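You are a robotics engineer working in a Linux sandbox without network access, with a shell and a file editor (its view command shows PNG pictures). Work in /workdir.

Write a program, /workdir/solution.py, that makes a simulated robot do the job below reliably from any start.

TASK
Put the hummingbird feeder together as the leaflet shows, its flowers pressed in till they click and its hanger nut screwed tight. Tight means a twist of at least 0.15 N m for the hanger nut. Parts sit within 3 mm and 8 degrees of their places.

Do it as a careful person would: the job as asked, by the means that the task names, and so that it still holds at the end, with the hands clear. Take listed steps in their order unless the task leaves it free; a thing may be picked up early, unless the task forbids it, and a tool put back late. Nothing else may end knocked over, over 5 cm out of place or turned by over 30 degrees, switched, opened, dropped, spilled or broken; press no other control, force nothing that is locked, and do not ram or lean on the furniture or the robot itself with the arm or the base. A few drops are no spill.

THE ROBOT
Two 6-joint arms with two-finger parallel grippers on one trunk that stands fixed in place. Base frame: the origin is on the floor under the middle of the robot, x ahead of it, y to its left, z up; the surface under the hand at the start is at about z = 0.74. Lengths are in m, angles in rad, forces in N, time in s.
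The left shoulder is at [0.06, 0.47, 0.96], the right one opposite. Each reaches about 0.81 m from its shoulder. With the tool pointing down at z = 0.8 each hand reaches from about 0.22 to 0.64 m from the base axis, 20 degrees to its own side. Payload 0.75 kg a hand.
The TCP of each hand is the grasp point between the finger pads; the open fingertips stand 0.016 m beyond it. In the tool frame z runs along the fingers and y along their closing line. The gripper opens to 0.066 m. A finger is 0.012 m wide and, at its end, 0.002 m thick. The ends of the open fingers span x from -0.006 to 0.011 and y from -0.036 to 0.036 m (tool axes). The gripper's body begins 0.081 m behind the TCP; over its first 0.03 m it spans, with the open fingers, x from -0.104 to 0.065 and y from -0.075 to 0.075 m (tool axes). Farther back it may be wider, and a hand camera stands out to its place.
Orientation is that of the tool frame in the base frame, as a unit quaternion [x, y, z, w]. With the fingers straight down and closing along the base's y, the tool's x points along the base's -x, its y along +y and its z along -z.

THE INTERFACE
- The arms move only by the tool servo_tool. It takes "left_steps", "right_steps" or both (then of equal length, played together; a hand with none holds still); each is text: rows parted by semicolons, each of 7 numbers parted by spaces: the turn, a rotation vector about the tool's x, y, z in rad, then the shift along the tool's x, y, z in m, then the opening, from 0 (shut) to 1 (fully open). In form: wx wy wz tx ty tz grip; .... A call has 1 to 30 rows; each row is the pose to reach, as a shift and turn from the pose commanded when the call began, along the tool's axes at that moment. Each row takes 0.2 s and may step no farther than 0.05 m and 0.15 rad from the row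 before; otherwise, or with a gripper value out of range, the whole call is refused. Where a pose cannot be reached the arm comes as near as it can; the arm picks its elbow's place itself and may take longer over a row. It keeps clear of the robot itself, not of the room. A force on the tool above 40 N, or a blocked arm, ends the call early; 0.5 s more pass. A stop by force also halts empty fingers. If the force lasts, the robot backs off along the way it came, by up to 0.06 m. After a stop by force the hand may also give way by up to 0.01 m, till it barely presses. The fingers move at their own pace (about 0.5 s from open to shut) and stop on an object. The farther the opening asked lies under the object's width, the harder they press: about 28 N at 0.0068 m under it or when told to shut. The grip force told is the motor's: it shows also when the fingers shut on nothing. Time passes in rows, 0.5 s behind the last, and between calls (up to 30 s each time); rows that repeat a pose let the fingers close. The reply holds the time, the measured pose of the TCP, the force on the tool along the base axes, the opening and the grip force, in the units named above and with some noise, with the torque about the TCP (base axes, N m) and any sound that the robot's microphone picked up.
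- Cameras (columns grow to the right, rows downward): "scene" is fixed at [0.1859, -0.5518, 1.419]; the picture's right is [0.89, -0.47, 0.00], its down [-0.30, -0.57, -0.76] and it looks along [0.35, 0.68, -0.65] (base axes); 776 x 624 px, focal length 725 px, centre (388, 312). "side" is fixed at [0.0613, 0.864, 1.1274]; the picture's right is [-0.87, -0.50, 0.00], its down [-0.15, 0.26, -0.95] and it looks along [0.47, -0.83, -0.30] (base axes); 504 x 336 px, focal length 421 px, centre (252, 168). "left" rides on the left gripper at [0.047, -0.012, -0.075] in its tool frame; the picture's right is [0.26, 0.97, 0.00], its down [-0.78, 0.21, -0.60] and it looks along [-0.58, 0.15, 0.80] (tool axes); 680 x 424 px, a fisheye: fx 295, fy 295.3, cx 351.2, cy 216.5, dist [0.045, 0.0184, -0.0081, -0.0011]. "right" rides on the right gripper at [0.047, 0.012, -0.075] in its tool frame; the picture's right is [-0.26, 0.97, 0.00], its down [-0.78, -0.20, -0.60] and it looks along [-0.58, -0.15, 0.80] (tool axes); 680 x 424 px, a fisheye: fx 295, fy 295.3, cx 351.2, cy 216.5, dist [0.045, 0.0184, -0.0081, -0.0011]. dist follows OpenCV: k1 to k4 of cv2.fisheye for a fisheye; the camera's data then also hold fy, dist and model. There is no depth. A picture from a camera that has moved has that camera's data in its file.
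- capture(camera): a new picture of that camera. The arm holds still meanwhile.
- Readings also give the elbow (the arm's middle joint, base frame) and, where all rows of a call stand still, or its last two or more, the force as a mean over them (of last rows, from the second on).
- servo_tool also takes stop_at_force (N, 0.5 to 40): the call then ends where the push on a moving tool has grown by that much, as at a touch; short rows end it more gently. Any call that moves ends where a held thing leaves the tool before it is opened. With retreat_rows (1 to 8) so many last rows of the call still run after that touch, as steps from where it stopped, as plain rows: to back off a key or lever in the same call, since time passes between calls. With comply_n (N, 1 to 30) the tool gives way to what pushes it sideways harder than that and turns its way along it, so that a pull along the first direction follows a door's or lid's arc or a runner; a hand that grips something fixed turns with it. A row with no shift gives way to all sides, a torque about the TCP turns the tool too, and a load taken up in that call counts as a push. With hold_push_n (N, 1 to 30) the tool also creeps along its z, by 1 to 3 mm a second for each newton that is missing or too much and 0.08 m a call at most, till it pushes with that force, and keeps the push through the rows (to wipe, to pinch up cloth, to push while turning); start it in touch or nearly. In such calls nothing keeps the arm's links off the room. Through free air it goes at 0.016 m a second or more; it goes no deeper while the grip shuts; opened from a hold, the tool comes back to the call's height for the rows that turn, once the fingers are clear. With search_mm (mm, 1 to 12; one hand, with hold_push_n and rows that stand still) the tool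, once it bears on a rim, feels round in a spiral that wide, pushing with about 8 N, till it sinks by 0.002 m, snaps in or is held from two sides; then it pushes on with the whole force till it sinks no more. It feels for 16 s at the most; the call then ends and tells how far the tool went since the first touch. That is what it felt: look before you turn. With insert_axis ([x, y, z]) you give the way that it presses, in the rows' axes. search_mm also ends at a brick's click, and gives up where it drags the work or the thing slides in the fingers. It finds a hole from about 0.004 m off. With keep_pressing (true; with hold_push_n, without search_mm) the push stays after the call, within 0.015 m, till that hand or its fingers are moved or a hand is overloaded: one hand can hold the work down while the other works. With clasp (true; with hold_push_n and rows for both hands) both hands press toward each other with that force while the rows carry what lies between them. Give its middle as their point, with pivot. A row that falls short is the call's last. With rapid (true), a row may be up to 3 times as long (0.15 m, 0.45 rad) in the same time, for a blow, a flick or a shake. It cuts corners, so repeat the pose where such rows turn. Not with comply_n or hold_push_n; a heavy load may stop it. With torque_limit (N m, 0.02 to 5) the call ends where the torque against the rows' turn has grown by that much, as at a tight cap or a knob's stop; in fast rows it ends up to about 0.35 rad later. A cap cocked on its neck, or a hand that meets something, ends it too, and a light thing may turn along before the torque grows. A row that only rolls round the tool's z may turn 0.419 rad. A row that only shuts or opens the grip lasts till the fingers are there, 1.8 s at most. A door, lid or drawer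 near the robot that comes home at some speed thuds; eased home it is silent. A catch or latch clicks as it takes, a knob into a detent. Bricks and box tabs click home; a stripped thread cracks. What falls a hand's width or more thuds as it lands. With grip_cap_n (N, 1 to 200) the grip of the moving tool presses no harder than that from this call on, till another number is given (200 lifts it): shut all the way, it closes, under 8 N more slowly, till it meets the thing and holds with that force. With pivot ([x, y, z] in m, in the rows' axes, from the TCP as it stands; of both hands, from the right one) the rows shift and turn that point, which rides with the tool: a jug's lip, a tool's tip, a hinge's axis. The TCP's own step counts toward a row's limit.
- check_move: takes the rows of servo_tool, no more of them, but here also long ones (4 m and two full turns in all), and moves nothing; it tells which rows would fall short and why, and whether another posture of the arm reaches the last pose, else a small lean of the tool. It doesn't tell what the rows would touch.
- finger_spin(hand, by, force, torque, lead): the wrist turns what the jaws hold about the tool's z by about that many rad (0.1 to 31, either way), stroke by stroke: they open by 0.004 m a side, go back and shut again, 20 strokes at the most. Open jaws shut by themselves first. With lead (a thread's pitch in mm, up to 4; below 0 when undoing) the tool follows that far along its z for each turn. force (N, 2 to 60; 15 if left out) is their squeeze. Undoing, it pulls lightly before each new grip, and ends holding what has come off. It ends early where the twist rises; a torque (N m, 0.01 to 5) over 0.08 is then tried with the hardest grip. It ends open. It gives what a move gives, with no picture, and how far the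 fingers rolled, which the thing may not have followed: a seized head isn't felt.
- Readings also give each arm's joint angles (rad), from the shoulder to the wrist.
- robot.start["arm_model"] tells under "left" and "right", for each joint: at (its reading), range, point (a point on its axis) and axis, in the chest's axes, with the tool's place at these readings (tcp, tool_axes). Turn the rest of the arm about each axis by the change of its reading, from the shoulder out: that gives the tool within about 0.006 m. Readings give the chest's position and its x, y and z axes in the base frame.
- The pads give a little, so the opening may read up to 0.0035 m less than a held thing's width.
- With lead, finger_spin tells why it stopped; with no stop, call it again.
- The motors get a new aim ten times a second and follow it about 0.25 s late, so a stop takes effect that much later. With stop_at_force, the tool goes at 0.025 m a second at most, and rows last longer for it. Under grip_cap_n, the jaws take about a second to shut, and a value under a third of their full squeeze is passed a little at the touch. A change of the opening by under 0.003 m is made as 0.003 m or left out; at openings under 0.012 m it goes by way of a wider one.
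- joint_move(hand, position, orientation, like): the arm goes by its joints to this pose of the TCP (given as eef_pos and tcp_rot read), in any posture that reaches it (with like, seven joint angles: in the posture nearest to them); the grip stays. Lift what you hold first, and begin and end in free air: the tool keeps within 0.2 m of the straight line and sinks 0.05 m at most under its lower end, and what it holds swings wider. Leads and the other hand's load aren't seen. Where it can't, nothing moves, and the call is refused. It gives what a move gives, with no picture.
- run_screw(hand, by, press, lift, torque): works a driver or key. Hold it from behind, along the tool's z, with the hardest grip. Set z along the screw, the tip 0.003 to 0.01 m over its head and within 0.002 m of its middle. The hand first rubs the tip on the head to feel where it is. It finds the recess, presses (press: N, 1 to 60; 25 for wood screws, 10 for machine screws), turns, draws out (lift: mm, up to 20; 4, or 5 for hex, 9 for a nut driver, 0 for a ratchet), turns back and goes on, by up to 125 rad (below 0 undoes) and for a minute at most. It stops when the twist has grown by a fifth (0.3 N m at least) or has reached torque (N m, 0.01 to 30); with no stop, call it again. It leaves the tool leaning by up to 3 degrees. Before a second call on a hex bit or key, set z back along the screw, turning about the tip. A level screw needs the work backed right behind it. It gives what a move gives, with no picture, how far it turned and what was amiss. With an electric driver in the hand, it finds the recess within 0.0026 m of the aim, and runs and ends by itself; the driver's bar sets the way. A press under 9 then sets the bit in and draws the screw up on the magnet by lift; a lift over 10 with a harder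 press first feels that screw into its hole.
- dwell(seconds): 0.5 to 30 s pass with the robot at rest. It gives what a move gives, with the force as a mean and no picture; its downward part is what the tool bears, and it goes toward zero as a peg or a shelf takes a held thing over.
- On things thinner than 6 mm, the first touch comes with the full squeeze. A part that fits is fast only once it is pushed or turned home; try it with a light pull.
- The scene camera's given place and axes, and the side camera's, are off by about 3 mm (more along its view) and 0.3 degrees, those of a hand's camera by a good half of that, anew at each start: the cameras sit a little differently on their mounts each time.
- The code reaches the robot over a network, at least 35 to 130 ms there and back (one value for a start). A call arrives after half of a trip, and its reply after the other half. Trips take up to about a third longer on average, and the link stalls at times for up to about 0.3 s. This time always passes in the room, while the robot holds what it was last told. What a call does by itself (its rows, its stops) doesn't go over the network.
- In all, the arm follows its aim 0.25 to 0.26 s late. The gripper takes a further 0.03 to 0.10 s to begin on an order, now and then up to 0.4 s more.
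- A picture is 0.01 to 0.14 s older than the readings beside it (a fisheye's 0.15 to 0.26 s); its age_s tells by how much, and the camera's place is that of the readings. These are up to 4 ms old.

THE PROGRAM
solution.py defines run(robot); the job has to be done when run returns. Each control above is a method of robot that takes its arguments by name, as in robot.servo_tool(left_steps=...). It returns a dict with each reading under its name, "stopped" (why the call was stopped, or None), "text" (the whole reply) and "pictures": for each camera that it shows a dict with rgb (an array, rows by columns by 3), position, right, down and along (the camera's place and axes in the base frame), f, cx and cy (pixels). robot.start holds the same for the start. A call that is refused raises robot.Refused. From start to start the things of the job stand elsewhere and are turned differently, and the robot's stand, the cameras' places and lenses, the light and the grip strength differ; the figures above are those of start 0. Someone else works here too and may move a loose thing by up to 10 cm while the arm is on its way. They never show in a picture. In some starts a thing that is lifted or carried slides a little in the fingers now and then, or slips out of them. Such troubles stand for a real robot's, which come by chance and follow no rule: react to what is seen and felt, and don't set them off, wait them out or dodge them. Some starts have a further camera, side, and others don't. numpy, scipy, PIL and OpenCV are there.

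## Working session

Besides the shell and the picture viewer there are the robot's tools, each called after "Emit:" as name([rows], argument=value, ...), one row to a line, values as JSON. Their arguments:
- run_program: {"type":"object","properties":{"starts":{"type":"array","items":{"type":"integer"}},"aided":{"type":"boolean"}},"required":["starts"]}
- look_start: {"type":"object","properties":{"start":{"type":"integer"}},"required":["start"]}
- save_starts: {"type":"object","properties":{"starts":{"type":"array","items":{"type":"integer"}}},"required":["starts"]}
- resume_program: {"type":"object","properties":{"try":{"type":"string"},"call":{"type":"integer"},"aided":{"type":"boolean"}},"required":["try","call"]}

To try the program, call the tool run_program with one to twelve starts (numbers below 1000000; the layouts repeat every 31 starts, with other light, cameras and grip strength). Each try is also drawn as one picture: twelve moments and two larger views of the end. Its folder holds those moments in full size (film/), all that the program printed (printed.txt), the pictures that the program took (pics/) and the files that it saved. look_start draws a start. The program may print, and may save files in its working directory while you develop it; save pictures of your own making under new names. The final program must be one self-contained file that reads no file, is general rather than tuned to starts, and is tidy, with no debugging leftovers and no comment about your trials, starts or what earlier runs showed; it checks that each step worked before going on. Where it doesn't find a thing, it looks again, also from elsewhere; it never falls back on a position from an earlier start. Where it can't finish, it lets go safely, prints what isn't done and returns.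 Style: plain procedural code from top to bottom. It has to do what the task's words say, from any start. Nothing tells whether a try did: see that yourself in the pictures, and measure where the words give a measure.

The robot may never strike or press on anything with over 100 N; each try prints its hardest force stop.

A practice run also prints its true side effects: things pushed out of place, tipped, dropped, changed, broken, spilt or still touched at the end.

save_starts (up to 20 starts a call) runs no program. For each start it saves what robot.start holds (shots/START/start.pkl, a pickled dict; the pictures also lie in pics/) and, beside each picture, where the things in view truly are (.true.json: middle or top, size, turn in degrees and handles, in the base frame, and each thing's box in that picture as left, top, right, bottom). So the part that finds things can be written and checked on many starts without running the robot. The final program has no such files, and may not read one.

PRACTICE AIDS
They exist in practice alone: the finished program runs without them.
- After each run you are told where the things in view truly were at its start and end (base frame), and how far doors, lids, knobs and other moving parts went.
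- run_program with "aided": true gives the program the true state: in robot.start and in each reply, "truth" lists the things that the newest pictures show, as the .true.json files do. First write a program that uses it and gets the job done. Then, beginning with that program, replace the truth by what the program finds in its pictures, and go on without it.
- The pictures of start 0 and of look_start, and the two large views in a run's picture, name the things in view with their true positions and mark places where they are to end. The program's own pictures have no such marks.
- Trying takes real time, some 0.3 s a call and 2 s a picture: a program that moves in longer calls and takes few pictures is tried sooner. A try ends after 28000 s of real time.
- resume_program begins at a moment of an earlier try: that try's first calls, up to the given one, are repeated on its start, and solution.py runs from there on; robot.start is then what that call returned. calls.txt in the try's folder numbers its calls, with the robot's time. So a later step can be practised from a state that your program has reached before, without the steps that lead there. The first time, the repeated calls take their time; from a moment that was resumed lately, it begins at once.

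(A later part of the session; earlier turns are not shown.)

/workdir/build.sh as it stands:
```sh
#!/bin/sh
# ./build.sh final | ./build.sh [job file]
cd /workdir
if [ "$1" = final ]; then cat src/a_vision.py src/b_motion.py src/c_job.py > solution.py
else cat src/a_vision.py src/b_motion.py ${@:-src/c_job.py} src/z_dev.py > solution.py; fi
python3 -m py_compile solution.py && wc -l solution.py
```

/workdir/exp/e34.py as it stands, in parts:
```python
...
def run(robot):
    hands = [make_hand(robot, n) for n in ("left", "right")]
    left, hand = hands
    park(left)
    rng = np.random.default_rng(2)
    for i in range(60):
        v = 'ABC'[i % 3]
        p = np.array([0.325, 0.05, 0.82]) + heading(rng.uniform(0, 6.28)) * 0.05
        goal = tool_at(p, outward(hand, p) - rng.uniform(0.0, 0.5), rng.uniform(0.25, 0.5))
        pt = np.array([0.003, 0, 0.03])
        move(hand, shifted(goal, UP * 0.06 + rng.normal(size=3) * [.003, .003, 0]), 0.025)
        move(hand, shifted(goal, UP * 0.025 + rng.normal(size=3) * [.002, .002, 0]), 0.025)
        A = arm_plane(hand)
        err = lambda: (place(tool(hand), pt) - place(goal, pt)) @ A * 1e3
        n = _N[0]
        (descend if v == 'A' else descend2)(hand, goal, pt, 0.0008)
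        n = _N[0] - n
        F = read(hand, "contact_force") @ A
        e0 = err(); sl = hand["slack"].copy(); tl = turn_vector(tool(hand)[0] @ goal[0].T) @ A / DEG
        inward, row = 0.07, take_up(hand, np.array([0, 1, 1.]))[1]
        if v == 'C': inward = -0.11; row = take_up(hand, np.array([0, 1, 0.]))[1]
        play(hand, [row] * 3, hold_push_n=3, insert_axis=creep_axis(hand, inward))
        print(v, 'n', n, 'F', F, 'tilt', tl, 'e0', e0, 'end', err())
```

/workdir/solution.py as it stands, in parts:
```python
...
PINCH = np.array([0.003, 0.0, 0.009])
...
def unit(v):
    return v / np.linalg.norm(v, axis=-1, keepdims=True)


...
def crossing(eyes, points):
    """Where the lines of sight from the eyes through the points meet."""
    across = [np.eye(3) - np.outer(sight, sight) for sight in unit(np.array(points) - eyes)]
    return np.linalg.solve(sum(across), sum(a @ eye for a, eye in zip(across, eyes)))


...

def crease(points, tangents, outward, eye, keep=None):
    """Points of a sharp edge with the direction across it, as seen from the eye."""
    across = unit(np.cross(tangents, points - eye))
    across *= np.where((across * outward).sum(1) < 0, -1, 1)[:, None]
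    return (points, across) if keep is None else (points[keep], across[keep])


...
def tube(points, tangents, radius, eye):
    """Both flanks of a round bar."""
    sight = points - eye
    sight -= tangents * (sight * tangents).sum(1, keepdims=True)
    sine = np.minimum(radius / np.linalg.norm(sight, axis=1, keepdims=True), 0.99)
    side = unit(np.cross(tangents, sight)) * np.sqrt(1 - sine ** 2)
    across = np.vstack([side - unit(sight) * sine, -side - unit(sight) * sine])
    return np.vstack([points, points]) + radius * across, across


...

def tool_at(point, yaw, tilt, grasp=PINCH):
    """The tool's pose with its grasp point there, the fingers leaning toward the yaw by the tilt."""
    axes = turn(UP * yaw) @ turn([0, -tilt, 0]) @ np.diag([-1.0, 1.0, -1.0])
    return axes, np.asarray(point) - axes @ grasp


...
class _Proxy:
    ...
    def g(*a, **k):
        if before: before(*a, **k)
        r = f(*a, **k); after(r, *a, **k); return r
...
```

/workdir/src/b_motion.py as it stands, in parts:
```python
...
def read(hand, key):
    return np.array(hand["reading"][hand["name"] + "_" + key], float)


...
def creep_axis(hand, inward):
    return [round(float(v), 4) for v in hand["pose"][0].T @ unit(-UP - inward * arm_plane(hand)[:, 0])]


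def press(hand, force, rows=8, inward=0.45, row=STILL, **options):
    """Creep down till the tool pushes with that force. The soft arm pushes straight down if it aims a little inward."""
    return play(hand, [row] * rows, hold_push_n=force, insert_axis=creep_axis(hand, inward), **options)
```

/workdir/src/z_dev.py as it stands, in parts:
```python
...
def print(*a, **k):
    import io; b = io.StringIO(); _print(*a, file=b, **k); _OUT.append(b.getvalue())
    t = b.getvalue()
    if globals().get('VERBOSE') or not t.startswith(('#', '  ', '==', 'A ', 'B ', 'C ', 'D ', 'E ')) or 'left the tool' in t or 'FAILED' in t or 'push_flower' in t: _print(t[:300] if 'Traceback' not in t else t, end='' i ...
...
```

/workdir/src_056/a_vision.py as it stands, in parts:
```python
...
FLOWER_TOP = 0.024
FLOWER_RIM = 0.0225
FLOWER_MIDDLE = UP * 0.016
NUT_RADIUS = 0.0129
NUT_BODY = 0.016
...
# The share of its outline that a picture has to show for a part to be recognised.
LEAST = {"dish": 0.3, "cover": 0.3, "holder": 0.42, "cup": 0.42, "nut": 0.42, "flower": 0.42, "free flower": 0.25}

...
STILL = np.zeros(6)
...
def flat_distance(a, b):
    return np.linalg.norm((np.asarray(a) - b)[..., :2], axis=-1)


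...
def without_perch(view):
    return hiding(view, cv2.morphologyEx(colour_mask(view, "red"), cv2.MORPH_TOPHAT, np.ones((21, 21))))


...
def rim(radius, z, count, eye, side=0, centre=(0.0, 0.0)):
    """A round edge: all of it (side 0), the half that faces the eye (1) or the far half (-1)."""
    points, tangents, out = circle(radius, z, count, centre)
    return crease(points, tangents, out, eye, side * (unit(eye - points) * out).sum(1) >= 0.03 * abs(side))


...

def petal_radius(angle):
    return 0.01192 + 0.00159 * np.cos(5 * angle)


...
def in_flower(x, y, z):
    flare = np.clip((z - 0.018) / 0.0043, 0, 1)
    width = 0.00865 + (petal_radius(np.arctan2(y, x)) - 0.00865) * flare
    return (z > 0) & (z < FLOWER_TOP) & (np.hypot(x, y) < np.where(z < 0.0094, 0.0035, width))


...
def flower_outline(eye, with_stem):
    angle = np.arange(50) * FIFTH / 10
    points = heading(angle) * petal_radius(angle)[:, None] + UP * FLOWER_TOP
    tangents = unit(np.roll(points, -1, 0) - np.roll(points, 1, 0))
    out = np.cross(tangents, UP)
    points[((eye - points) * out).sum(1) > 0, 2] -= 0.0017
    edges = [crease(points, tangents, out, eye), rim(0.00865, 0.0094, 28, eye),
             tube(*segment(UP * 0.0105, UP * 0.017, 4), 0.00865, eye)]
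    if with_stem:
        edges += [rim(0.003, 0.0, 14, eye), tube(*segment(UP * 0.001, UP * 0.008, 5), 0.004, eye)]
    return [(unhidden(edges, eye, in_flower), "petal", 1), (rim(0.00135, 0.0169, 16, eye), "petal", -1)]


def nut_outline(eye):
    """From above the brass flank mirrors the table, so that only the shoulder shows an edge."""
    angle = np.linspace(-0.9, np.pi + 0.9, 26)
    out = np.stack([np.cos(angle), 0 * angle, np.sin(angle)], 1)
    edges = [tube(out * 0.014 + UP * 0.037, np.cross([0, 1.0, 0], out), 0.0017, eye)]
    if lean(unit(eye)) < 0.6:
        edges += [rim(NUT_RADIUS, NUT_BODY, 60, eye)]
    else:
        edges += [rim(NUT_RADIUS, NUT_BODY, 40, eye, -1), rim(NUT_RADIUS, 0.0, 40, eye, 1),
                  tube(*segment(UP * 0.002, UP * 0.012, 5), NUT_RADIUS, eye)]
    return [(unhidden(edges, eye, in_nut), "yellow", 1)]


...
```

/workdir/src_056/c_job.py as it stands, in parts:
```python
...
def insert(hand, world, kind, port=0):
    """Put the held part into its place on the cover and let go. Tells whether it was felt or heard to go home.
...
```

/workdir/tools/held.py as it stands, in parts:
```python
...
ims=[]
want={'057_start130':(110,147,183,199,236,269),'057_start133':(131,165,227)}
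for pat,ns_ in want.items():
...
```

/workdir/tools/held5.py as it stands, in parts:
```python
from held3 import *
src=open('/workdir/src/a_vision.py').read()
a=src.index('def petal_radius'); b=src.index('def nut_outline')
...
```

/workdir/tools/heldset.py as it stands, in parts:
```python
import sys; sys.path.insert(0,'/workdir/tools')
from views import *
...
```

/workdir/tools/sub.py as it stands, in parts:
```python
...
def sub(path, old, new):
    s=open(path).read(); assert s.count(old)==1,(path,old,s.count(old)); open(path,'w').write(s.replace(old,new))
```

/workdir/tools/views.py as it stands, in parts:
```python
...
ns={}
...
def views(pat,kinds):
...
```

```bash
cd /workdir && cat > tools/held6.py <<'EOF'
from views import *
src=open('/workdir/src/a_vision.py').read()
a=src.index('def petal_radius'); b=src.index('def nut_outline'); old=src[a:b]
new=old.replace('0.00865','0.0089').replace('0.00135, 0.0169','0.0012, 0.0169').replace('-= 0.0017','-= 0.001')
from collections import defaultdict
R=defaultdict(list)
for pat in ('056_start131','056_start133','056_start134','057_start130','052','053'):
  for run,n,h,f,load,L in views(pat,('flower','free flower')):
    if f['score']<.5: continue
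    d=np.linalg.norm(f['pose'][1]-f['cam'][1])
    if f['kind']=='free flower' and f['pose'][1][2]>.765: continue
    v=load(); out=[]
    for t in (old,new):
        exec(t,ns)
        if f['kind']=='flower': r=ns['fit'](v,'flower',f['pose'],(0.001,0.3,0.03,0.004),(6,4,3,2,2),v['pivot'])
        else: r=ns['fit'](without_perch(v),'free flower',f['pose'],(0.1,0.3,0.015,0.015),(6,4,3,2,2))
        out.append([*(r['pose'][1]*1e3),r['score']])
    o,w=np.array(out); R[f['kind'],round(d*25)/25].append([flat_distance(o[:3],w[:3]),w[2]-o[2],o[3],w[3]])
np.set_printoptions(precision=2)
for k in sorted(R): print(k,len(R[k]),np.median(R[k],0))
EOF
cd tools && timeout 560 python3 held6.py </dev/null
```

```text
('flower', 0.12) 25 [0.16 0.02 0.74 0.81]
('flower', 0.16) 21 [0.29 0.32 0.82 0.86]
('flower', 0.2) 14 [0.25 0.46 0.84 0.86]
('flower', 0.24) 33 [0.24 0.54 0.88 0.88]
('flower', 0.28) 16 [0.3  0.13 0.83 0.83]
('flower', 0.32) 5 [ 0.08 -0.05  0.46  0.43]
('flower', 0.36) 1 [0.49 0.56 0.51 0.52]
('flower', 0.4) 2 [ 0.47 -0.27  0.48  0.48]
('flower', 0.44) 2 [ 1.09 -0.63  0.68  0.66]
('flower', 0.48) 1 [0.21 0.1  0.49 0.48]
('flower', 0.56) 1 [0.25 0.2  0.62 0.63]
('flower', 0.6) 1 [ 0.28 -0.24  0.57  0.53]
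('flower', 0.64) 2 [ 1.42 -0.49  0.61  0.61]
('free flower', 0.12) 6 [ 0.15 -0.48  0.68  0.68]
('free flower', 0.16) 6 [0.21 0.07 0.77 0.78]
('free flower', 0.2) 12 [ 0.57 -0.11  0.73  0.75]
('free flower', 0.24) 6 [0.69 0.09 0.9  0.89]
('free flower', 0.28) 4 [ 1.14 -0.3   0.72  0.73]
('free flower', 0.36) 1 [ 0.94 -0.83  0.87  0.88]
('free flower', 0.4) 1 [ 1.2  -1.43  0.68  0.68]
```

```bash
cd /workdir && cat tools/sub.py && cat > /tmp/e.py <<'EOF'
import sys; sys.path.insert(0,'/workdir/tools')
from sub import *
sub(A,'FLOWER_RIM = 0.0225\n','FLOWER_RIM = 0.0225\nFLOWER_BARREL = 0.0089\n')
sub(A,'width = 0.00865 + (petal_radius(np.arctan2(y, x)) - 0.00865) * flare','width = FLOWER_BARREL + (petal_radius(np.arctan2(y, x)) - FLOWER_BARREL) * flare')
sub(A,'rim(0.00865, 0.0094, 28, eye)','rim(FLOWER_BARREL, 0.0094, 28, eye)')
sub(A,'4), 0.00865, eye)]','4), FLOWER_BARREL, eye)]')
sub(A,'> 0, 2] -= 0.0017','> 0, 2] -= 0.001')
sub(A,'rim(0.00135, 0.0169, 16, eye)','rim(0.0012, 0.0169, 16, eye)')
sub(B,'def press(hand, force, rows=8, inward=0.45, row=STILL, **options):','def press(hand, force, rows=8, inward=0.45, row=STILL):')
sub(B,'insert_axis=creep_axis(hand, inward), **options)','insert_axis=creep_axis(hand, inward))')
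EOF
timeout 60 python3 /tmp/e.py </dev/null; grep -n "0.00865" src/*.py; ./build.sh
```

```text
A,B,C='/workdir/src/a_vision.py','/workdir/src/b_motion.py','/workdir/src/c_job.py'
def sub(path, old, new):
    s=open(path).read(); assert s.count(old)==1,(path,old,s.count(old)); open(path,'w').write(s.replace(old,new))
1639 solution.py
```

Emit:
run_program(starts=[136,137,138,139,140,141])

```text
start 136: the program ran to its end; ended at 773 s after 531 calls; force stops 0; side effects: none; picture: runs/058_start136/film.png
truly, at the start (base frame, m): feeder dish middle [0.545, 0.09, 0.789], turned -103.0 degrees; feeder cover middle [0.524, 0.393, 0.755], turned -65.0 degrees; ant moat cup middle [0.635, -0.087, 0.754], turned -80.0 degrees; flower port middle [0.458, -0.052, 0.761], turned -81.0 degrees; flower port middle [0.465, -0.098, 0.761], turned -81.0 degrees; flower port middle [0.472, -0.145, 0.761], turned -81.0 degrees; flower port middle [0.48, -0.191, 0.761], turned -81.0 degrees; flower port middle [0.487, -0.238, 0.761], turned -81.0 degrees; hanger nut middle [0.579, -0.24, 0.766], turned -116.0 degrees; flower holder middle [0.472, -0.145, 0.749], turned -81.0 degrees
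truly, at the end (base frame, m): feeder dish middle [0.313, 0.002, 0.789], turned -109.0 degrees; feeder cover middle [0.312, 0.002, 0.782], turned -105.0 degrees; ant moat cup middle [0.312, 0.002, 0.811], turned -100.0 degrees; flower port middle [0.31, 0.056, 0.784], turned -33.0 degrees; flower port middle [0.363, 0.021, 0.784], turned -32.0 degrees; flower port middle [0.26, 0.016, 0.784], turned -35.0 degrees; flower port middle [0.346, -0.04, 0.784], turned -105.0 degrees; flower port middle [0.283, -0.043, 0.784], turned -33.0 degrees; hanger nut middle [0.313, 0.002, 0.852], turned -142.0 degrees; flower holder middle [0.47, -0.147, 0.749], turned -81.0 degrees
The feeder is put together.

start 137: the program ran to its end; ended at 794 s after 513 calls; force stops 0; side effects: none; picture: runs/058_start137/film.png
truly, at the start (base frame, m): feeder dish middle [0.465, 0.088, 0.789], turned -92.0 degrees; feeder cover middle [0.407, 0.379, 0.755], turned -123.0 degrees; ant moat cup middle [0.519, -0.119, 0.754], turned -73.0 degrees; flower port middle [0.359, -0.107, 0.761], turned -70.0 degrees; flower port middle [0.375, -0.152, 0.761], turned -70.0 degrees; flower port middle [0.391, -0.196, 0.761], turned -70.0 degrees; flower port middle [0.406, -0.24, 0.761], turned -70.0 degrees; flower port middle [0.422, -0.284, 0.761], turned -70.0 degrees; hanger nut middle [0.577, -0.227, 0.766], turned -108.0 degrees; flower holder middle [0.391, -0.196, 0.749], turned -70.0 degrees
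truly, at the end (base frame, m): feeder dish middle [0.31, 0.061, 0.789], turned -111.0 degrees; feeder cover middle [0.31, 0.06, 0.782], turned -170.0 degrees; ant moat cup middle [0.31, 0.061, 0.811], turned -63.0 degrees; flower port middle [0.358, 0.086, 0.784], turned -25.0 degrees; flower port middle [0.301, 0.114, 0.784], turned -24.0 degrees; flower port middle [0.349, 0.023, 0.784], turned 49.0 degrees; flower port middle [0.257, 0.068, 0.784], turned -26.0 degrees; flower port middle [0.287, 0.012, 0.784], turned -27.0 degrees; hanger nut middle [0.31, 0.061, 0.852], turned -145.0 degrees; flower holder middle [0.388, -0.199, 0.749], turned -70.0 degrees
The feeder is put together.

start 138: the program ran to its end; ended at 819 s after 563 calls; force stops 0; side effects: none; picture: runs/058_start138/film.png
truly, at the start (base frame, m): feeder dish middle [0.529, 0.108, 0.789], turned -106.0 degrees; feeder cover middle [0.457, 0.357, 0.755], turned -102.0 degrees; ant moat cup middle [0.543, -0.114, 0.754], turned -75.0 degrees; flower port middle [0.433, -0.088, 0.761], turned -84.0 degrees; flower port middle [0.438, -0.135, 0.761], turned -84.0 degrees; flower port middle [0.442, -0.182, 0.761], turned -84.0 degrees; flower port middle [0.447, -0.228, 0.761], turned -84.0 degrees; flower port middle [0.452, -0.275, 0.761], turned -84.0 degrees; hanger nut middle [0.554, -0.236, 0.766], turned -87.0 degrees; flower holder middle [0.442, -0.182, 0.749], turned -84.0 degrees
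truly, at the end (base frame, m): feeder dish middle [0.351, 0.074, 0.789], turned -117.0 degrees; feeder cover middle [0.35, 0.073, 0.782], turned -144.0 degrees; ant moat cup middle [0.35, 0.073, 0.811], turned -36.0 degrees; flower port middle [0.382, 0.116, 0.784], turned -1.0 degrees; flower port middle [0.319, 0.117, 0.784], turned -139.0 degrees; flower port middle [0.402, 0.056, 0.784], turned 1.0 degrees; flower port middle [0.299, 0.056, 0.784], turned -3.0 degrees; flower port middle [0.35, 0.019, 0.784], turned -72.0 degrees; hanger nut middle [0.351, 0.074, 0.852], turned -125.0 degrees; flower holder middle [0.438, -0.184, 0.749], turned -84.0 degrees
The feeder is put together.

start 139: the program ran to its end; ended at 836 s after 540 calls; force stops 0; side effects: none; picture: runs/058_start139/film.png
truly, at the start (base frame, m): feeder dish middle [0.482, 0.112, 0.789], turned -119.0 degrees; feeder cover middle [0.518, 0.391, 0.755], turned -82.0 degrees; ant moat cup middle [0.579, -0.084, 0.754], turned -96.0 degrees; flower port middle [0.414, -0.089, 0.761], turned -71.0 degrees; flower port middle [0.43, -0.133, 0.761], turned -71.0 degrees; flower port middle [0.446, -0.177, 0.761], turned -71.0 degrees; flower port middle [0.461, -0.222, 0.761], turned -71.0 degrees; flower port middle [0.477, -0.266, 0.761], turned -71.0 degrees; hanger nut middle [0.582, -0.211, 0.766], turned -107.0 degrees; flower holder middle [0.446, -0.177, 0.749], turned -71.0 degrees
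truly, at the end (base frame, m): feeder dish middle [0.319, 0.049, 0.789], turned -135.0 degrees; feeder cover middle [0.318, 0.049, 0.782], turned -137.0 degrees; ant moat cup middle [0.318, 0.049, 0.811], turned -99.0 degrees; flower port middle [0.344, 0.096, 0.784], turned 6.0 degrees; flower port middle [0.371, 0.038, 0.784], turned -66.0 degrees; flower port middle [0.281, 0.088, 0.784], turned -65.0 degrees; flower port middle [0.324, -0.005, 0.784], turned -63.0 degrees; flower port middle [0.269, 0.026, 0.784], turned -65.0 degrees; hanger nut middle [0.319, 0.049, 0.852], turned -135.0 degrees; flower holder middle [0.442, -0.181, 0.749], turned -71.0 degrees
The feeder is put together.

start 140: the program ran to its end; ended at 860 s after 577 calls; force stops 0; side effects: none; picture: runs/058_start140/film.png
truly, at the start (base frame, m): feeder dish middle [0.455, 0.091, 0.789], turned -91.0 degrees; feeder cover middle [0.608, 0.368, 0.755], turned -109.0 degrees; ant moat cup middle [0.598, -0.096, 0.754], turned -78.0 degrees; flower port middle [0.481, -0.052, 0.761], turned -80.0 degrees; flower port middle [0.489, -0.098, 0.761], turned -80.0 degrees; flower port middle [0.497, -0.144, 0.761], turned -80.0 degrees; flower port middle [0.505, -0.191, 0.761], turned -80.0 degrees; flower port middle [0.513, -0.237, 0.761], turned -80.0 degrees; hanger nut middle [0.647, -0.201, 0.766], turned -69.0 degrees; flower holder middle [0.497, -0.144, 0.749], turned -80.0 degrees
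truly, at the end (base frame, m): feeder dish middle [0.323, 0.016, 0.789], turned -107.0 degrees; feeder cover middle [0.322, 0.016, 0.782], turned -160.0 degrees; ant moat cup middle [0.322, 0.016, 0.811], turned -92.0 degrees; flower port middle [0.364, 0.049, 0.784], turned -88.0 degrees; flower port middle [0.303, 0.066, 0.784], turned -86.0 degrees; flower port middle [0.367, -0.014, 0.784], turned -87.0 degrees; flower port middle [0.268, 0.014, 0.784], turned -87.0 degrees; flower port middle [0.308, -0.036, 0.784], turned -89.0 degrees; hanger nut middle [0.323, 0.016, 0.852], turned -76.0 degrees; flower holder middle [0.491, -0.153, 0.749], turned -78.0 degrees
The feeder is put together.

start 141: the program ran to its end; ended at 788 s after 527 calls; force stops 0; side effects: none; picture: runs/058_start141/film.png
truly, at the start (base frame, m): feeder dish middle [0.525, 0.084, 0.789], turned -69.0 degrees; feeder cover middle [0.579, 0.385, 0.755], turned -87.0 degrees; ant moat cup middle [0.59, -0.104, 0.754], turned -94.0 degrees; flower port middle [0.477, -0.084, 0.761], turned -108.0 degrees; flower port middle [0.463, -0.128, 0.761], turned -108.0 degrees; flower port middle [0.448, -0.173, 0.761], turned -108.0 degrees; flower port middle [0.434, -0.218, 0.761], turned -108.0 degrees; flower port middle [0.419, -0.262, 0.761], turned -108.0 degrees; hanger nut middle [0.547, -0.217, 0.766], turned -94.0 degrees; flower holder middle [0.448, -0.173, 0.749], turned -108.0 degrees; feeder leaflet middle [0.769, 0.022, 0.873], turned -88.0 degrees
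truly, at the end (base frame, m): feeder dish middle [0.315, 0.001, 0.789], turned -80.0 degrees; feeder cover middle [0.315, 0.001, 0.782], turned -136.0 degrees; ant moat cup middle [0.315, 0.001, 0.811], turned -105.0 degrees; flower port middle [0.34, 0.048, 0.784], turned -62.0 degrees; flower port middle [0.368, -0.009, 0.784], turned -64.0 degrees; flower port middle [0.277, 0.039, 0.784], turned -62.0 degrees; flower port middle [0.322, -0.053, 0.784], turned -62.0 degrees; flower port middle [0.266, -0.023, 0.784], turned -64.0 degrees; hanger nut middle [0.315, 0.001, 0.852], turned -141.0 degrees; flower holder middle [0.445, -0.176, 0.749], turned -108.0 degrees
The feeder is put together.
```

```bash
cd /workdir && cp -r src src_058 && for s in 136 137 138 139 140 141; do echo "== $s"; grep -E "lowered|push_flower|F#|FAILED" runs/058_start$s/dev.txt | awk '{printf "%s:%s ", $3,$4}'; echo; grep -c "heard: snap" runs/058_start$s/dev.txt; grep -E "heard" runs/058_start$s/dev.txt | grep -v snap | cut -c1-120; grep -E "  roll" runs/058_start$s/dev.txt | tail -2; grep -c "  roll" runs/058_start$s/dev.txt; done; grep -h "refit flower" runs/058*/dev.txt | awk -F'rot\\[' '{split($2,a,"]"); n=split(a[1],b," "); if (b[1]^2+b[2]^2>9) print}' | cut -c1-110
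```

```text
== 136
cover:True flower:True flower:True flower:True flower:True flower:True cup:True nut:True 
5
#524   roll 3.15 j7 -1.30 z867.7 Fz 0.1 Tz -0.21 w3.2 g33
#526   roll 0.85 j7 -1.42 z868.9 Fz 5.0 Tz -0.06 w3.8 g33
13
== 137
cover:True flower:True flower:True flower:True flower:True flower:True cup:True nut:True 
5
#506   roll 3.25 j7 -1.46 z872.1 Fz 0.6 Tz -0.12 w0.0 g33
#508   roll 0.85 j7 -1.55 z872.0 Fz 1.3 Tz -0.14 w0.0 g32
13
== 138
cover:True flower:True flower:True flower:True flower:True flower:True cup:True nut:True 
5
#556   roll 3.24 j7 -0.99 z871.9 Fz 0.4 Tz -0.16 w0.0 g32
#558   roll 0.85 j7 -1.25 z871.9 Fz 2.5 Tz 0.00 w0.2 g32
14
== 139
cover:False cover:True flower:True flower:False flower:False flower:True flower:True flower:True flower:True cup:True nut:True 
5
#533   roll 3.15 j7 -1.19 z867.5 Fz -0.3 Tz -0.20 w3.2 g33
#535   roll 0.85 j7 -1.37 z867.6 Fz 4.0 Tz 0.03 w3.4 g34
13
== 140
cover:True flower:True flower:True flower:True flower:True flower:True cup:True nut:True 
5
#570   roll 3.06 j7 -0.09 z873.1 Fz -1.5 Tz -0.10 w2.8 g33
#572   roll 0.85 j7 -0.24 z869.5 Fz 0.1 Tz -0.01 w3.2 g33
14
== 141
cover:True flower:True flower:True flower:True flower:True flower:True cup:True nut:True 
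5
#520   roll 3.16 j7 -1.31 z869.5 Fz -0.3 Tz -0.11 w3.0 g33
#522   roll 0.85 j7 -1.42 z869.1 Fz 2.9 Tz -0.04 w3.7 g33
13
#204  refit flower w21.6 True d[-0.5  3.8 -2.8] rot[-9.5  1.2  4.7] sc 0.74 / cover 
#207  refit flower w21.6 True d[-0.6  4.3 -3.1] rot[-10.6   1.2   4.8] sc 0.68 / cover 0.73
#209  refit flower w21.6 True d[-0.6  4.2 -3. ] rot[-10.5   1.4   5. ] sc 0.76 / cover 0.67
#169  refit flower w22.4 True d[ 0.6  3.4 -1.4] rot[-9.3  2.7 -0.3] sc 0.78 / cover 
#172  refit flower w22.4 True d[ 1.1  3.4 -2.4] rot[-7.9  2.9  0.8] sc 0.79 / cover 0.76
#174  refit flower w22.0 True d[ 0.8  3.8 -1.9] rot[-9.9  3.   1.3] sc 0.70 / cover 0.70
#102  refit flower w22.4 True d[-0.6  2.3 -1.3] rot[-5.4 -0.3  3.8] sc 0.75 / cover 
#105  refit flower w22.4 True d[-0.5  2.3 -1.1] rot[-5.4 -0.1  4.4] sc 0.79 / cover 0.72
#107  refit flower w22.4 True d[-0.3  2.3 -1.3] rot[-5.4  0.3  4. ] sc 0.79 / cover 0.72
#142  refit flower w22.8 True d[-1.3  0.7  0.5] rot[ 3.  -0.1  5.4] sc 0.62 / cover 
#214  refit flower w23.0 True d[ 0.4  1.9 -1.5] rot[-6.2  0.1 -0.4] sc 0.77 / cover 
#253  refit flower w22.2 True d[ 0.1  3.4 -2.8] rot[-9.5 -0.5 -2.7] sc 0.70 / cover 
#256  refit flower w22.0 True d[ 0.3  3.  -3.1] rot[-6.9 -0.2 -0.7] sc 0.65 / cover 0.66
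#258  refit flower w22.0 True d[ 0.1  3.1 -3.1] rot[-7.3 -0.9 -1.8] sc 0.68 / cover 0.51
#141  refit flower w23.0 True d[ 0.8  1.7 -0.3] rot[-5.6  1.2  0.9] sc 0.73 / cover 
#146  refit flower w23.0 True d[ 0.9  1.7 -0.3] rot[-5.5  1.6  0.8] sc 0.85 / cover 0.63
#157  refit flower w23.0 True d[ 1.1  1.7 -0.1] rot[-5.6  2.5  1.1] sc 0.82 / cover 0.64
#175  refit flower w23.0 True d[ 1.   1.8 -0.3] rot[-5.7  1.9  1.2] sc 0.81 / cover 0.65
#187  refit flower w21.6 True d[ 0.3 -4.2 -1.5] rot[8.3 2.2 1. ] sc 0.61 / cover 
#190  refit flower w21.6 True d[-0.3 -4.3 -1.1] rot[8.4 0.9 1. ] sc 0.75 / cover 0.72
#192  refit flower w21.6 True d[ 0.1 -4.5 -2. ] rot[10.   0.7  2.1] sc 0.74 / cover 0.55
#271  refit flower w22.6 True d[ 0.8 -2.6 -1.8] rot[6.1 0.9 1. ] sc 0.75 / cover 0.56
```

```bash
cd /workdir && ./build.sh final && cat > /tmp/lint.py <<'EOF'
import ast,builtins
src=open('/workdir/solution.py').read(); t=ast.parse(src)
loads={n.id for n in ast.walk(t) if isinstance(n,ast.Name) and isinstance(n.ctx,ast.Load)}
defs=set()
for n in t.body:
    if isinstance(n,(ast.FunctionDef,ast.ClassDef)): defs.add(n.name)
    elif isinstance(n,ast.Assign): defs|={x.id for a in n.targets for x in ast.walk(a) if isinstance(x,ast.Name)}
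    elif isinstance(n,(ast.Import,ast.ImportFrom)): defs|={a.asname or a.name for a in n.names}
print('unused globals',defs-loads)
for f in t.body:
    if isinstance(f,ast.FunctionDef):
        L={n.id for n in ast.walk(f) if isinstance(n,ast.Name) and isinstance(n.ctx,ast.Load)}
        St={n.id for n in ast.walk(f) if isinstance(n,ast.Name) and isinstance(n.ctx,ast.Store)}|{a.arg for a in ast.walk(f) if isinstance(a,ast.arg)}|{g.name for g in ast.walk(f) if isinstance(g,ast.FunctionDef) and g is not f}|{h.name for h in ast.walk(f) if isinstance(h,ast.ExceptHandler) and h.name}
        if St-L-{'_'}: print(f.name,'unused',St-L-{'_'})
        if L-St-defs-set(dir(builtins)): print(f.name,'undefined',L-St-defs-set(dir(builtins)))
        if St&defs: print(f.name,'shadows',St&defs)
print(max(map(len,src.split('\n'))))
EOF
timeout 60 python3 /tmp/lint.py </dev/null; grep -n "print\|open(\|pickle\|truth" solution.py; grep -n '"rgb"\|"lift"\|"filled"\|"source"' solution.py | wc -l
```

```text
1513 solution.py
unused globals {'run'}
crossing shadows {'sight'}
crease shadows {'outward'}
tube shadows {'sight'}
tool_at shadows {'grasp'}
120
1506:        print("The feeder is put together.")
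1508:        print(f"Stopped: {trouble}. Not done: {', '.join(name for name, _ in to_do)}.")
15
```

```bash
cd /workdir && cat > /tmp/e.py <<'EOF'
import sys; sys.path.insert(0,'/workdir/tools')
from sub import *
sub(A,'np.outer(sight, sight) for sight in unit','np.outer(ray, ray) for ray in unit')
sub(A,'def crease(points, tangents, outward, eye, keep=None):','def crease(points, tangents, out, eye, keep=None):')
sub(A,'(across * outward).sum(1)','(across * out).sum(1)')
sub(A,'''    sight = points - eye
    sight -= tangents * (sight * tangents).sum(1, keepdims=True)
    sine = np.minimum(radius / np.linalg.norm(sight, axis=1, keepdims=True), 0.99)
    side = unit(np.cross(tangents, sight)) * np.sqrt(1 - sine ** 2)
    across = np.vstack([side - unit(sight) * sine, -side - unit(sight) * sine])
''','''    rays = points - eye
    rays -= tangents * (rays * tangents).sum(1, keepdims=True)
    sine = np.minimum(radius / np.linalg.norm(rays, axis=1, keepdims=True), 0.99)
    side = unit(np.cross(tangents, rays)) * np.sqrt(1 - sine ** 2)
    across = np.vstack([side - unit(rays) * sine, -side - unit(rays) * sine])
''')
sub(B,'def tool_at(point, yaw, tilt, grasp=PINCH):\n    """The tool\'s pose with its grasp point there,','def tool_at(point, yaw, tilt, own_point=PINCH):\n    """The tool\'s pose with its own point at that point,')
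sub(B,'np.asarray(point) - axes @ grasp\n','np.asarray(point) - axes @ own_point\n')
EOF
timeout 60 python3 /tmp/e.py </dev/null; grep -n "grasp=" src/*.py; ./build.sh final; timeout 60 python3 /tmp/lint.py </dev/null; cp solution.py final_059.py; rm -rf src_059; cp -r src src_059
```

```text
1513 solution.py
unused globals {'run'}
120
```

Emit:
run_program(starts=[142,143,144,145,146,147,148,149,150,151,154,155])

```text
start 142: the program ran to its end; ended at 809 s after 528 calls; force stops 0; side effects: none; picture: runs/059_start142/film.png
truly, at the start (base frame, m): feeder dish middle [0.524, 0.061, 0.789], turned -78.0 degrees; feeder cover middle [0.464, 0.345, 0.755], turned -109.0 degrees; ant moat cup middle [0.581, -0.11, 0.754], turned -105.0 degrees; flower port middle [0.375, -0.024, 0.761], turned -88.0 degrees; flower port middle [0.377, -0.071, 0.761], turned -88.0 degrees; flower port middle [0.378, -0.118, 0.761], turned -88.0 degrees; flower port middle [0.379, -0.165, 0.761], turned -88.0 degrees; flower port middle [0.38, -0.212, 0.761], turned -88.0 degrees; hanger nut middle [0.561, -0.188, 0.766], turned -55.0 degrees; flower holder middle [0.378, -0.118, 0.749], turned -88.0 degrees
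truly, at the end (base frame, m): feeder dish middle [0.301, 0.134, 0.789], turned -75.0 degrees; feeder cover middle [0.301, 0.135, 0.782], turned -161.0 degrees; ant moat cup middle [0.301, 0.134, 0.811], turned -71.0 degrees; flower port middle [0.344, 0.167, 0.784], turned -91.0 degrees; flower port middle [0.283, 0.186, 0.784], turned -21.0 degrees; flower port middle [0.247, 0.133, 0.784], turned -16.0 degrees; flower port middle [0.345, 0.104, 0.784], turned -17.0 degrees; flower port middle [0.285, 0.083, 0.784], turned -17.0 degrees; hanger nut middle [0.301, 0.134, 0.852], turned -5.0 degrees; flower holder middle [0.373, -0.117, 0.749], turned -88.0 degrees
The feeder is put together.

start 143: the program ran to its end; ended at 807 s after 540 calls; force stops 0; side effects: none; picture: runs/059_start143/film.png
truly, at the start (base frame, m): feeder dish middle [0.532, 0.069, 0.789], turned -74.0 degrees; feeder cover middle [0.471, 0.297, 0.755], turned -83.0 degrees; ant moat cup middle [0.64, -0.122, 0.754], turned -72.0 degrees; flower port middle [0.423, -0.094, 0.761], turned -119.0 degrees; flower port middle [0.4, -0.135, 0.761], turned -119.0 degrees; flower port middle [0.378, -0.176, 0.761], turned -119.0 degrees; flower port middle [0.355, -0.217, 0.761], turned -119.0 degrees; flower port middle [0.332, -0.258, 0.761], turned -119.0 degrees; hanger nut middle [0.578, -0.202, 0.766], turned -83.0 degrees; flower holder middle [0.378, -0.176, 0.749], turned -119.0 degrees
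truly, at the end (base frame, m): feeder dish middle [0.314, 0.03, 0.789], turned -67.0 degrees; feeder cover middle [0.314, 0.03, 0.782], turned -117.0 degrees; ant moat cup middle [0.314, 0.029, 0.811], turned -86.0 degrees; flower port middle [0.322, 0.083, 0.784], turned -43.0 degrees; flower port middle [0.367, 0.038, 0.784], turned -121.0 degrees; flower port middle [0.265, 0.054, 0.784], turned -44.0 degrees; flower port middle [0.338, -0.018, 0.784], turned -116.0 degrees; flower port middle [0.276, -0.009, 0.784], turned -117.0 degrees; hanger nut middle [0.314, 0.03, 0.852], turned -150.0 degrees; flower holder middle [0.372, -0.181, 0.749], turned -119.0 degrees
The feeder is put together.

start 144: the program ran to its end; ended at 1202 s after 720 calls; force stops 0; side effects: none; picture: runs/059_start144/film.png
truly, at the start (base frame, m): feeder dish middle [0.459, 0.119, 0.789], turned -72.0 degrees; feeder cover middle [0.475, 0.349, 0.755], turned -92.0 degrees; ant moat cup middle [0.531, -0.158, 0.754], turned -85.0 degrees; flower port middle [0.43, -0.035, 0.761], turned -86.0 degrees; flower port middle [0.434, -0.081, 0.761], turned -86.0 degrees; flower port middle [0.437, -0.128, 0.761], turned -86.0 degrees; flower port middle [0.441, -0.175, 0.761], turned -86.0 degrees; flower port middle [0.445, -0.222, 0.761], turned -86.0 degrees; hanger nut middle [0.623, -0.192, 0.766], turned -73.0 degrees; flower holder middle [0.437, -0.128, 0.749], turned -86.0 degrees
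truly, at the end (base frame, m): feeder dish middle [0.326, 0.1, 0.789], turned -109.0 degrees; feeder cover middle [0.326, 0.1, 0.782], turned -155.0 degrees; ant moat cup middle [0.326, 0.1, 0.811], turned -67.0 degrees; flower port middle [0.366, 0.136, 0.784], turned -84.0 degrees; flower port middle [0.304, 0.149, 0.784], turned -81.0 degrees; flower port middle [0.373, 0.073, 0.784], turned -10.0 degrees; flower port middle [0.316, 0.047, 0.784], turned -85.0 degrees; flower port middle [0.273, 0.093, 0.784], turned 60.0 degrees; hanger nut middle [0.326, 0.1, 0.852], turned -148.0 degrees; flower holder middle [0.435, -0.131, 0.749], turned -86.0 degrees
The feeder is put together.

start 145: the program ran to its end; ended at 775 s after 522 calls; force stops 0; side effects: none; picture: runs/059_start145/film.png
truly, at the start (base frame, m): feeder dish middle [0.479, 0.095, 0.789], turned -101.0 degrees; feeder cover middle [0.402, 0.327, 0.755], turned -83.0 degrees; ant moat cup middle [0.605, -0.048, 0.754], turned -101.0 degrees; flower port middle [0.467, -0.097, 0.761], turned -83.0 degrees; flower port middle [0.473, -0.144, 0.761], turned -83.0 degrees; flower port middle [0.479, -0.19, 0.761], turned -83.0 degrees; flower port middle [0.485, -0.237, 0.761], turned -83.0 degrees; flower port middle [0.491, -0.284, 0.761], turned -83.0 degrees; hanger nut middle [0.573, -0.23, 0.766], turned -56.0 degrees; flower holder middle [0.479, -0.19, 0.749], turned -83.0 degrees
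truly, at the end (base frame, m): feeder dish middle [0.296, -0.029, 0.789], turned -124.0 degrees; feeder cover middle [0.296, -0.029, 0.782], turned -122.0 degrees; ant moat cup middle [0.296, -0.029, 0.811], turned -127.0 degrees; flower port middle [0.309, 0.023, 0.784], turned -50.0 degrees; flower port middle [0.35, -0.025, 0.784], turned -51.0 degrees; flower port middle [0.25, 0.0, 0.784], turned -49.0 degrees; flower port middle [0.316, -0.079, 0.784], turned -49.0 degrees; flower port middle [0.254, -0.064, 0.784], turned -48.0 degrees; hanger nut middle [0.296, -0.029, 0.852], turned -24.0 degrees; flower holder middle [0.472, -0.194, 0.749], turned -83.0 degrees
The feeder is put together.

start 146: the program ran to its end; ended at 788 s after 518 calls; force stops 0; side effects: none; picture: runs/059_start146/film.png
truly, at the start (base frame, m): feeder dish middle [0.469, 0.099, 0.789], turned -114.0 degrees; feeder cover middle [0.433, 0.367, 0.755], turned -110.0 degrees; ant moat cup middle [0.589, -0.129, 0.754], turned -99.0 degrees; flower port middle [0.505, -0.102, 0.761], turned -87.0 degrees; flower port middle [0.507, -0.149, 0.761], turned -87.0 degrees; flower port middle [0.51, -0.196, 0.761], turned -87.0 degrees; flower port middle [0.512, -0.243, 0.761], turned -87.0 degrees; flower port middle [0.514, -0.29, 0.761], turned -87.0 degrees; hanger nut middle [0.58, -0.247, 0.766], turned -93.0 degrees; flower holder middle [0.51, -0.196, 0.749], turned -87.0 degrees
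truly, at the end (base frame, m): feeder dish middle [0.329, -0.02, 0.789], turned -136.0 degrees; feeder cover middle [0.328, -0.02, 0.782], turned -155.0 degrees; ant moat cup middle [0.329, -0.02, 0.811], turned -103.0 degrees; flower port middle [0.368, 0.017, 0.784], turned -83.0 degrees; flower port middle [0.306, 0.029, 0.784], turned -83.0 degrees; flower port middle [0.376, -0.046, 0.784], turned -83.0 degrees; flower port middle [0.275, -0.027, 0.784], turned -86.0 degrees; flower port middle [0.318, -0.073, 0.784], turned -81.0 degrees; hanger nut middle [0.329, -0.02, 0.852], turned -147.0 degrees; flower holder middle [0.506, -0.199, 0.749], turned -87.0 degrees
The feeder is put together.

start 147: the program ran to its end; ended at 800 s after 526 calls; force stops 0; side effects: none; picture: runs/059_start147/film.png
truly, at the start (base frame, m): feeder dish middle [0.452, 0.11, 0.789], turned -93.0 degrees; feeder cover middle [0.44, 0.371, 0.755], turned -96.0 degrees; ant moat cup middle [0.536, -0.071, 0.754], turned -117.0 degrees; flower port middle [0.37, -0.063, 0.761], turned -83.0 degrees; flower port middle [0.375, -0.11, 0.761], turned -83.0 degrees; flower port middle [0.381, -0.157, 0.761], turned -83.0 degrees; flower port middle [0.386, -0.203, 0.761], turned -83.0 degrees; flower port middle [0.392, -0.25, 0.761], turned -83.0 degrees; hanger nut middle [0.533, -0.247, 0.766], turned -75.0 degrees; flower holder middle [0.381, -0.157, 0.749], turned -83.0 degrees
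truly, at the end (base frame, m): feeder dish middle [0.3, 0.086, 0.789], turned -116.0 degrees; feeder cover middle [0.299, 0.086, 0.782], turned -142.0 degrees; ant moat cup middle [0.299, 0.087, 0.811], turned -106.0 degrees; flower port middle [0.329, 0.131, 0.784], turned -71.0 degrees; flower port middle [0.351, 0.071, 0.784], turned -141.0 degrees; flower port middle [0.266, 0.129, 0.784], turned -143.0 degrees; flower port middle [0.301, 0.032, 0.784], turned -70.0 degrees; flower port middle [0.248, 0.068, 0.784], turned 2.0 degrees; hanger nut middle [0.3, 0.086, 0.852], turned -34.0 degrees; flower holder middle [0.379, -0.153, 0.749], turned -83.0 degrees
The feeder is put together.

start 148: the program ran to its end; ended at 870 s after 554 calls; force stops 0; side effects: none; picture: runs/059_start148/film.png
truly, at the start (base frame, m): feeder dish middle [0.511, 0.11, 0.789], turned -95.0 degrees; feeder cover middle [0.537, 0.38, 0.755], turned -83.0 degrees; ant moat cup middle [0.528, -0.1, 0.754], turned -85.0 degrees; flower port middle [0.392, -0.039, 0.761], turned -74.0 degrees; flower port middle [0.406, -0.084, 0.761], turned -74.0 degrees; flower port middle [0.419, -0.129, 0.761], turned -74.0 degrees; flower port middle [0.432, -0.174, 0.761], turned -74.0 degrees; flower port middle [0.445, -0.219, 0.761], turned -74.0 degrees; hanger nut middle [0.54, -0.231, 0.766], turned -58.0 degrees; flower holder middle [0.419, -0.129, 0.749], turned -74.0 degrees
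truly, at the end (base frame, m): feeder dish middle [0.308, 0.131, 0.789], turned -98.0 degrees; feeder cover middle [0.308, 0.131, 0.782], turned -125.0 degrees; ant moat cup middle [0.308, 0.13, 0.811], turned -27.0 degrees; flower port middle [0.324, 0.182, 0.784], turned -57.0 degrees; flower port middle [0.325, 0.079, 0.784], turned -49.0 degrees; flower port middle [0.264, 0.162, 0.784], turned 17.0 degrees; flower port middle [0.362, 0.131, 0.784], turned 19.0 degrees; flower port middle [0.264, 0.098, 0.784], turned 21.0 degrees; hanger nut middle [0.308, 0.131, 0.852], turned 17.0 degrees; flower holder middle [0.415, -0.128, 0.749], turned -74.0 degrees
The feeder is put together.

start 149: the program ran to its end; ended at 806 s after 537 calls; force stops 0; side effects: none; picture: runs/059_start149/film.png
truly, at the start (base frame, m): feeder dish middle [0.467, 0.128, 0.789], turned -99.0 degrees; feeder cover middle [0.589, 0.364, 0.755], turned -75.0 degrees; ant moat cup middle [0.578, -0.139, 0.754], turned -126.0 degrees; flower port middle [0.401, -0.044, 0.761], turned -115.0 degrees; flower port middle [0.381, -0.087, 0.761], turned -115.0 degrees; flower port middle [0.361, -0.129, 0.761], turned -115.0 degrees; flower port middle [0.341, -0.172, 0.761], turned -115.0 degrees; flower port middle [0.321, -0.215, 0.761], turned -115.0 degrees; hanger nut middle [0.545, -0.239, 0.766], turned -64.0 degrees; flower holder middle [0.361, -0.129, 0.749], turned -115.0 degrees
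truly, at the end (base frame, m): feeder dish middle [0.308, 0.089, 0.789], turned -111.0 degrees; feeder cover middle [0.308, 0.089, 0.782], turned -116.0 degrees; ant moat cup middle [0.308, 0.089, 0.811], turned -109.0 degrees; flower port middle [0.315, 0.142, 0.784], turned -48.0 degrees; flower port middle [0.361, 0.098, 0.784], turned -45.0 degrees; flower port middle [0.259, 0.113, 0.784], turned -40.0 degrees; flower port middle [0.333, 0.041, 0.784], turned -44.0 degrees; flower port middle [0.27, 0.05, 0.784], turned -117.0 degrees; hanger nut middle [0.308, 0.089, 0.852], turned 2.0 degrees; flower holder middle [0.359, -0.129, 0.749], turned -115.0 degrees
The feeder is put together.

start 150: the program ran to its end; ended at 793 s after 533 calls; force stops 0; side effects: none; picture: runs/059_start150/film.png
truly, at the start (base frame, m): feeder dish middle [0.479, 0.125, 0.789], turned -73.0 degrees; feeder cover middle [0.439, 0.379, 0.755], turned -101.0 degrees; ant moat cup middle [0.572, -0.141, 0.754], turned -104.0 degrees; flower port middle [0.445, -0.058, 0.761], turned -76.0 degrees; flower port middle [0.456, -0.103, 0.761], turned -76.0 degrees; flower port middle [0.468, -0.149, 0.761], turned -76.0 degrees; flower port middle [0.48, -0.194, 0.761], turned -76.0 degrees; flower port middle [0.492, -0.24, 0.761], turned -76.0 degrees; hanger nut middle [0.665, -0.194, 0.766], turned -102.0 degrees; flower holder middle [0.468, -0.149, 0.749], turned -76.0 degrees
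truly, at the end (base frame, m): feeder dish middle [0.313, 0.053, 0.789], turned -102.0 degrees; feeder cover middle [0.313, 0.053, 0.782], turned -155.0 degrees; ant moat cup middle [0.313, 0.053, 0.811], turned -92.0 degrees; flower port middle [0.352, 0.089, 0.784], turned -83.0 degrees; flower port middle [0.29, 0.102, 0.784], turned -82.0 degrees; flower port middle [0.36, 0.026, 0.784], turned -83.0 degrees; flower port middle [0.259, 0.046, 0.784], turned -85.0 degrees; flower port middle [0.302, 0.0, 0.784], turned -17.0 degrees; hanger nut middle [0.313, 0.053, 0.852], turned -154.0 degrees; flower holder middle [0.464, -0.154, 0.749], turned -74.0 degrees
The feeder is put together.

start 151: the program ran to its end; ended at 806 s after 559 calls; force stops 0; side effects: none; picture: runs/059_start151/film.png
truly, at the start (base frame, m): feeder dish middle [0.519, 0.103, 0.789], turned -61.0 degrees; feeder cover middle [0.5, 0.379, 0.755], turned -124.0 degrees; ant moat cup middle [0.606, -0.079, 0.754], turned -96.0 degrees; flower port middle [0.419, -0.079, 0.761], turned -123.0 degrees; flower port middle [0.394, -0.119, 0.761], turned -123.0 degrees; flower port middle [0.368, -0.158, 0.761], turned -123.0 degrees; flower port middle [0.343, -0.198, 0.761], turned -123.0 degrees; flower port middle [0.317, -0.237, 0.761], turned -123.0 degrees; hanger nut middle [0.49, -0.186, 0.766], turned -77.0 degrees; flower holder middle [0.368, -0.158, 0.749], turned -123.0 degrees
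truly, at the end (base frame, m): feeder dish middle [0.313, 0.022, 0.789], turned -78.0 degrees; feeder cover middle [0.313, 0.022, 0.782], turned -176.0 degrees; ant moat cup middle [0.314, 0.022, 0.811], turned -94.0 degrees; flower port middle [0.363, 0.042, 0.784], turned -102.0 degrees; flower port middle [0.309, 0.075, 0.784], turned -96.0 degrees; flower port middle [0.348, -0.019, 0.784], turned -99.0 degrees; flower port middle [0.261, 0.034, 0.784], turned -104.0 degrees; flower port middle [0.285, -0.024, 0.784], turned -104.0 degrees; hanger nut middle [0.313, 0.022, 0.852], turned -153.0 degrees; flower holder middle [0.365, -0.162, 0.749], turned -123.0 degrees
The feeder is put together.

start 154: the program ran to its end; ended at 821 s after 533 calls; force stops 0; side effects: none; picture: runs/059_start154/film.png
truly, at the start (base frame, m): feeder dish middle [0.49, 0.052, 0.789], turned -83.0 degrees; feeder cover middle [0.429, 0.359, 0.755], turned -112.0 degrees; ant moat cup middle [0.575, -0.097, 0.754], turned -99.0 degrees; flower port middle [0.407, -0.111, 0.761], turned -82.0 degrees; flower port middle [0.414, -0.158, 0.761], turned -82.0 degrees; flower port middle [0.42, -0.204, 0.761], turned -82.0 degrees; flower port middle [0.427, -0.251, 0.761], turned -82.0 degrees; flower port middle [0.434, -0.297, 0.761], turned -82.0 degrees; hanger nut middle [0.638, -0.177, 0.766], turned -103.0 degrees; flower holder middle [0.42, -0.204, 0.749], turned -82.0 degrees
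truly, at the end (base frame, m): feeder dish middle [0.315, 0.039, 0.789], turned -79.0 degrees; feeder cover middle [0.315, 0.04, 0.782], turned -144.0 degrees; ant moat cup middle [0.315, 0.04, 0.811], turned -92.0 degrees; flower port middle [0.347, 0.084, 0.784], turned 1.0 degrees; flower port middle [0.284, 0.084, 0.784], turned 3.0 degrees; flower port middle [0.367, 0.023, 0.784], turned -72.0 degrees; flower port middle [0.264, 0.023, 0.784], turned -71.0 degrees; flower port middle [0.315, -0.014, 0.784], turned -72.0 degrees; hanger nut middle [0.315, 0.039, 0.852], turned -137.0 degrees; flower holder middle [0.419, -0.208, 0.749], turned -81.0 degrees
The feeder is put together.

start 155: the program ran to its end; ended at 821 s after 539 calls; force stops 0; side effects: none; picture: runs/059_start155/film.png
truly, at the start (base frame, m): feeder dish middle [0.535, 0.095, 0.789], turned -121.0 degrees; feeder cover middle [0.42, 0.371, 0.755], turned -109.0 degrees; ant moat cup middle [0.571, -0.108, 0.754], turned -122.0 degrees; flower port middle [0.483, -0.061, 0.761], turned -92.0 degrees; flower port middle [0.481, -0.108, 0.761], turned -92.0 degrees; flower port middle [0.479, -0.155, 0.761], turned -92.0 degrees; flower port middle [0.477, -0.202, 0.761], turned -92.0 degrees; flower port middle [0.475, -0.249, 0.761], turned -92.0 degrees; hanger nut middle [0.583, -0.219, 0.766], turned -119.0 degrees; flower holder middle [0.479, -0.155, 0.749], turned -92.0 degrees
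truly, at the end (base frame, m): feeder dish middle [0.314, -0.009, 0.789], turned -133.0 degrees; feeder cover middle [0.314, -0.01, 0.782], turned -157.0 degrees; ant moat cup middle [0.314, -0.009, 0.811], turned -114.0 degrees; flower port middle [0.355, 0.026, 0.784], turned -84.0 degrees; flower port middle [0.293, 0.04, 0.784], turned -84.0 degrees; flower port middle [0.36, -0.037, 0.784], turned -80.0 degrees; flower port middle [0.26, -0.015, 0.784], turned -84.0 degrees; flower port middle [0.302, -0.063, 0.784], turned -84.0 degrees; hanger nut middle [0.314, -0.009, 0.852], turned -145.0 degrees; flower holder middle [0.475, -0.161, 0.749], turned -93.0 degrees
The feeder is put together.
```

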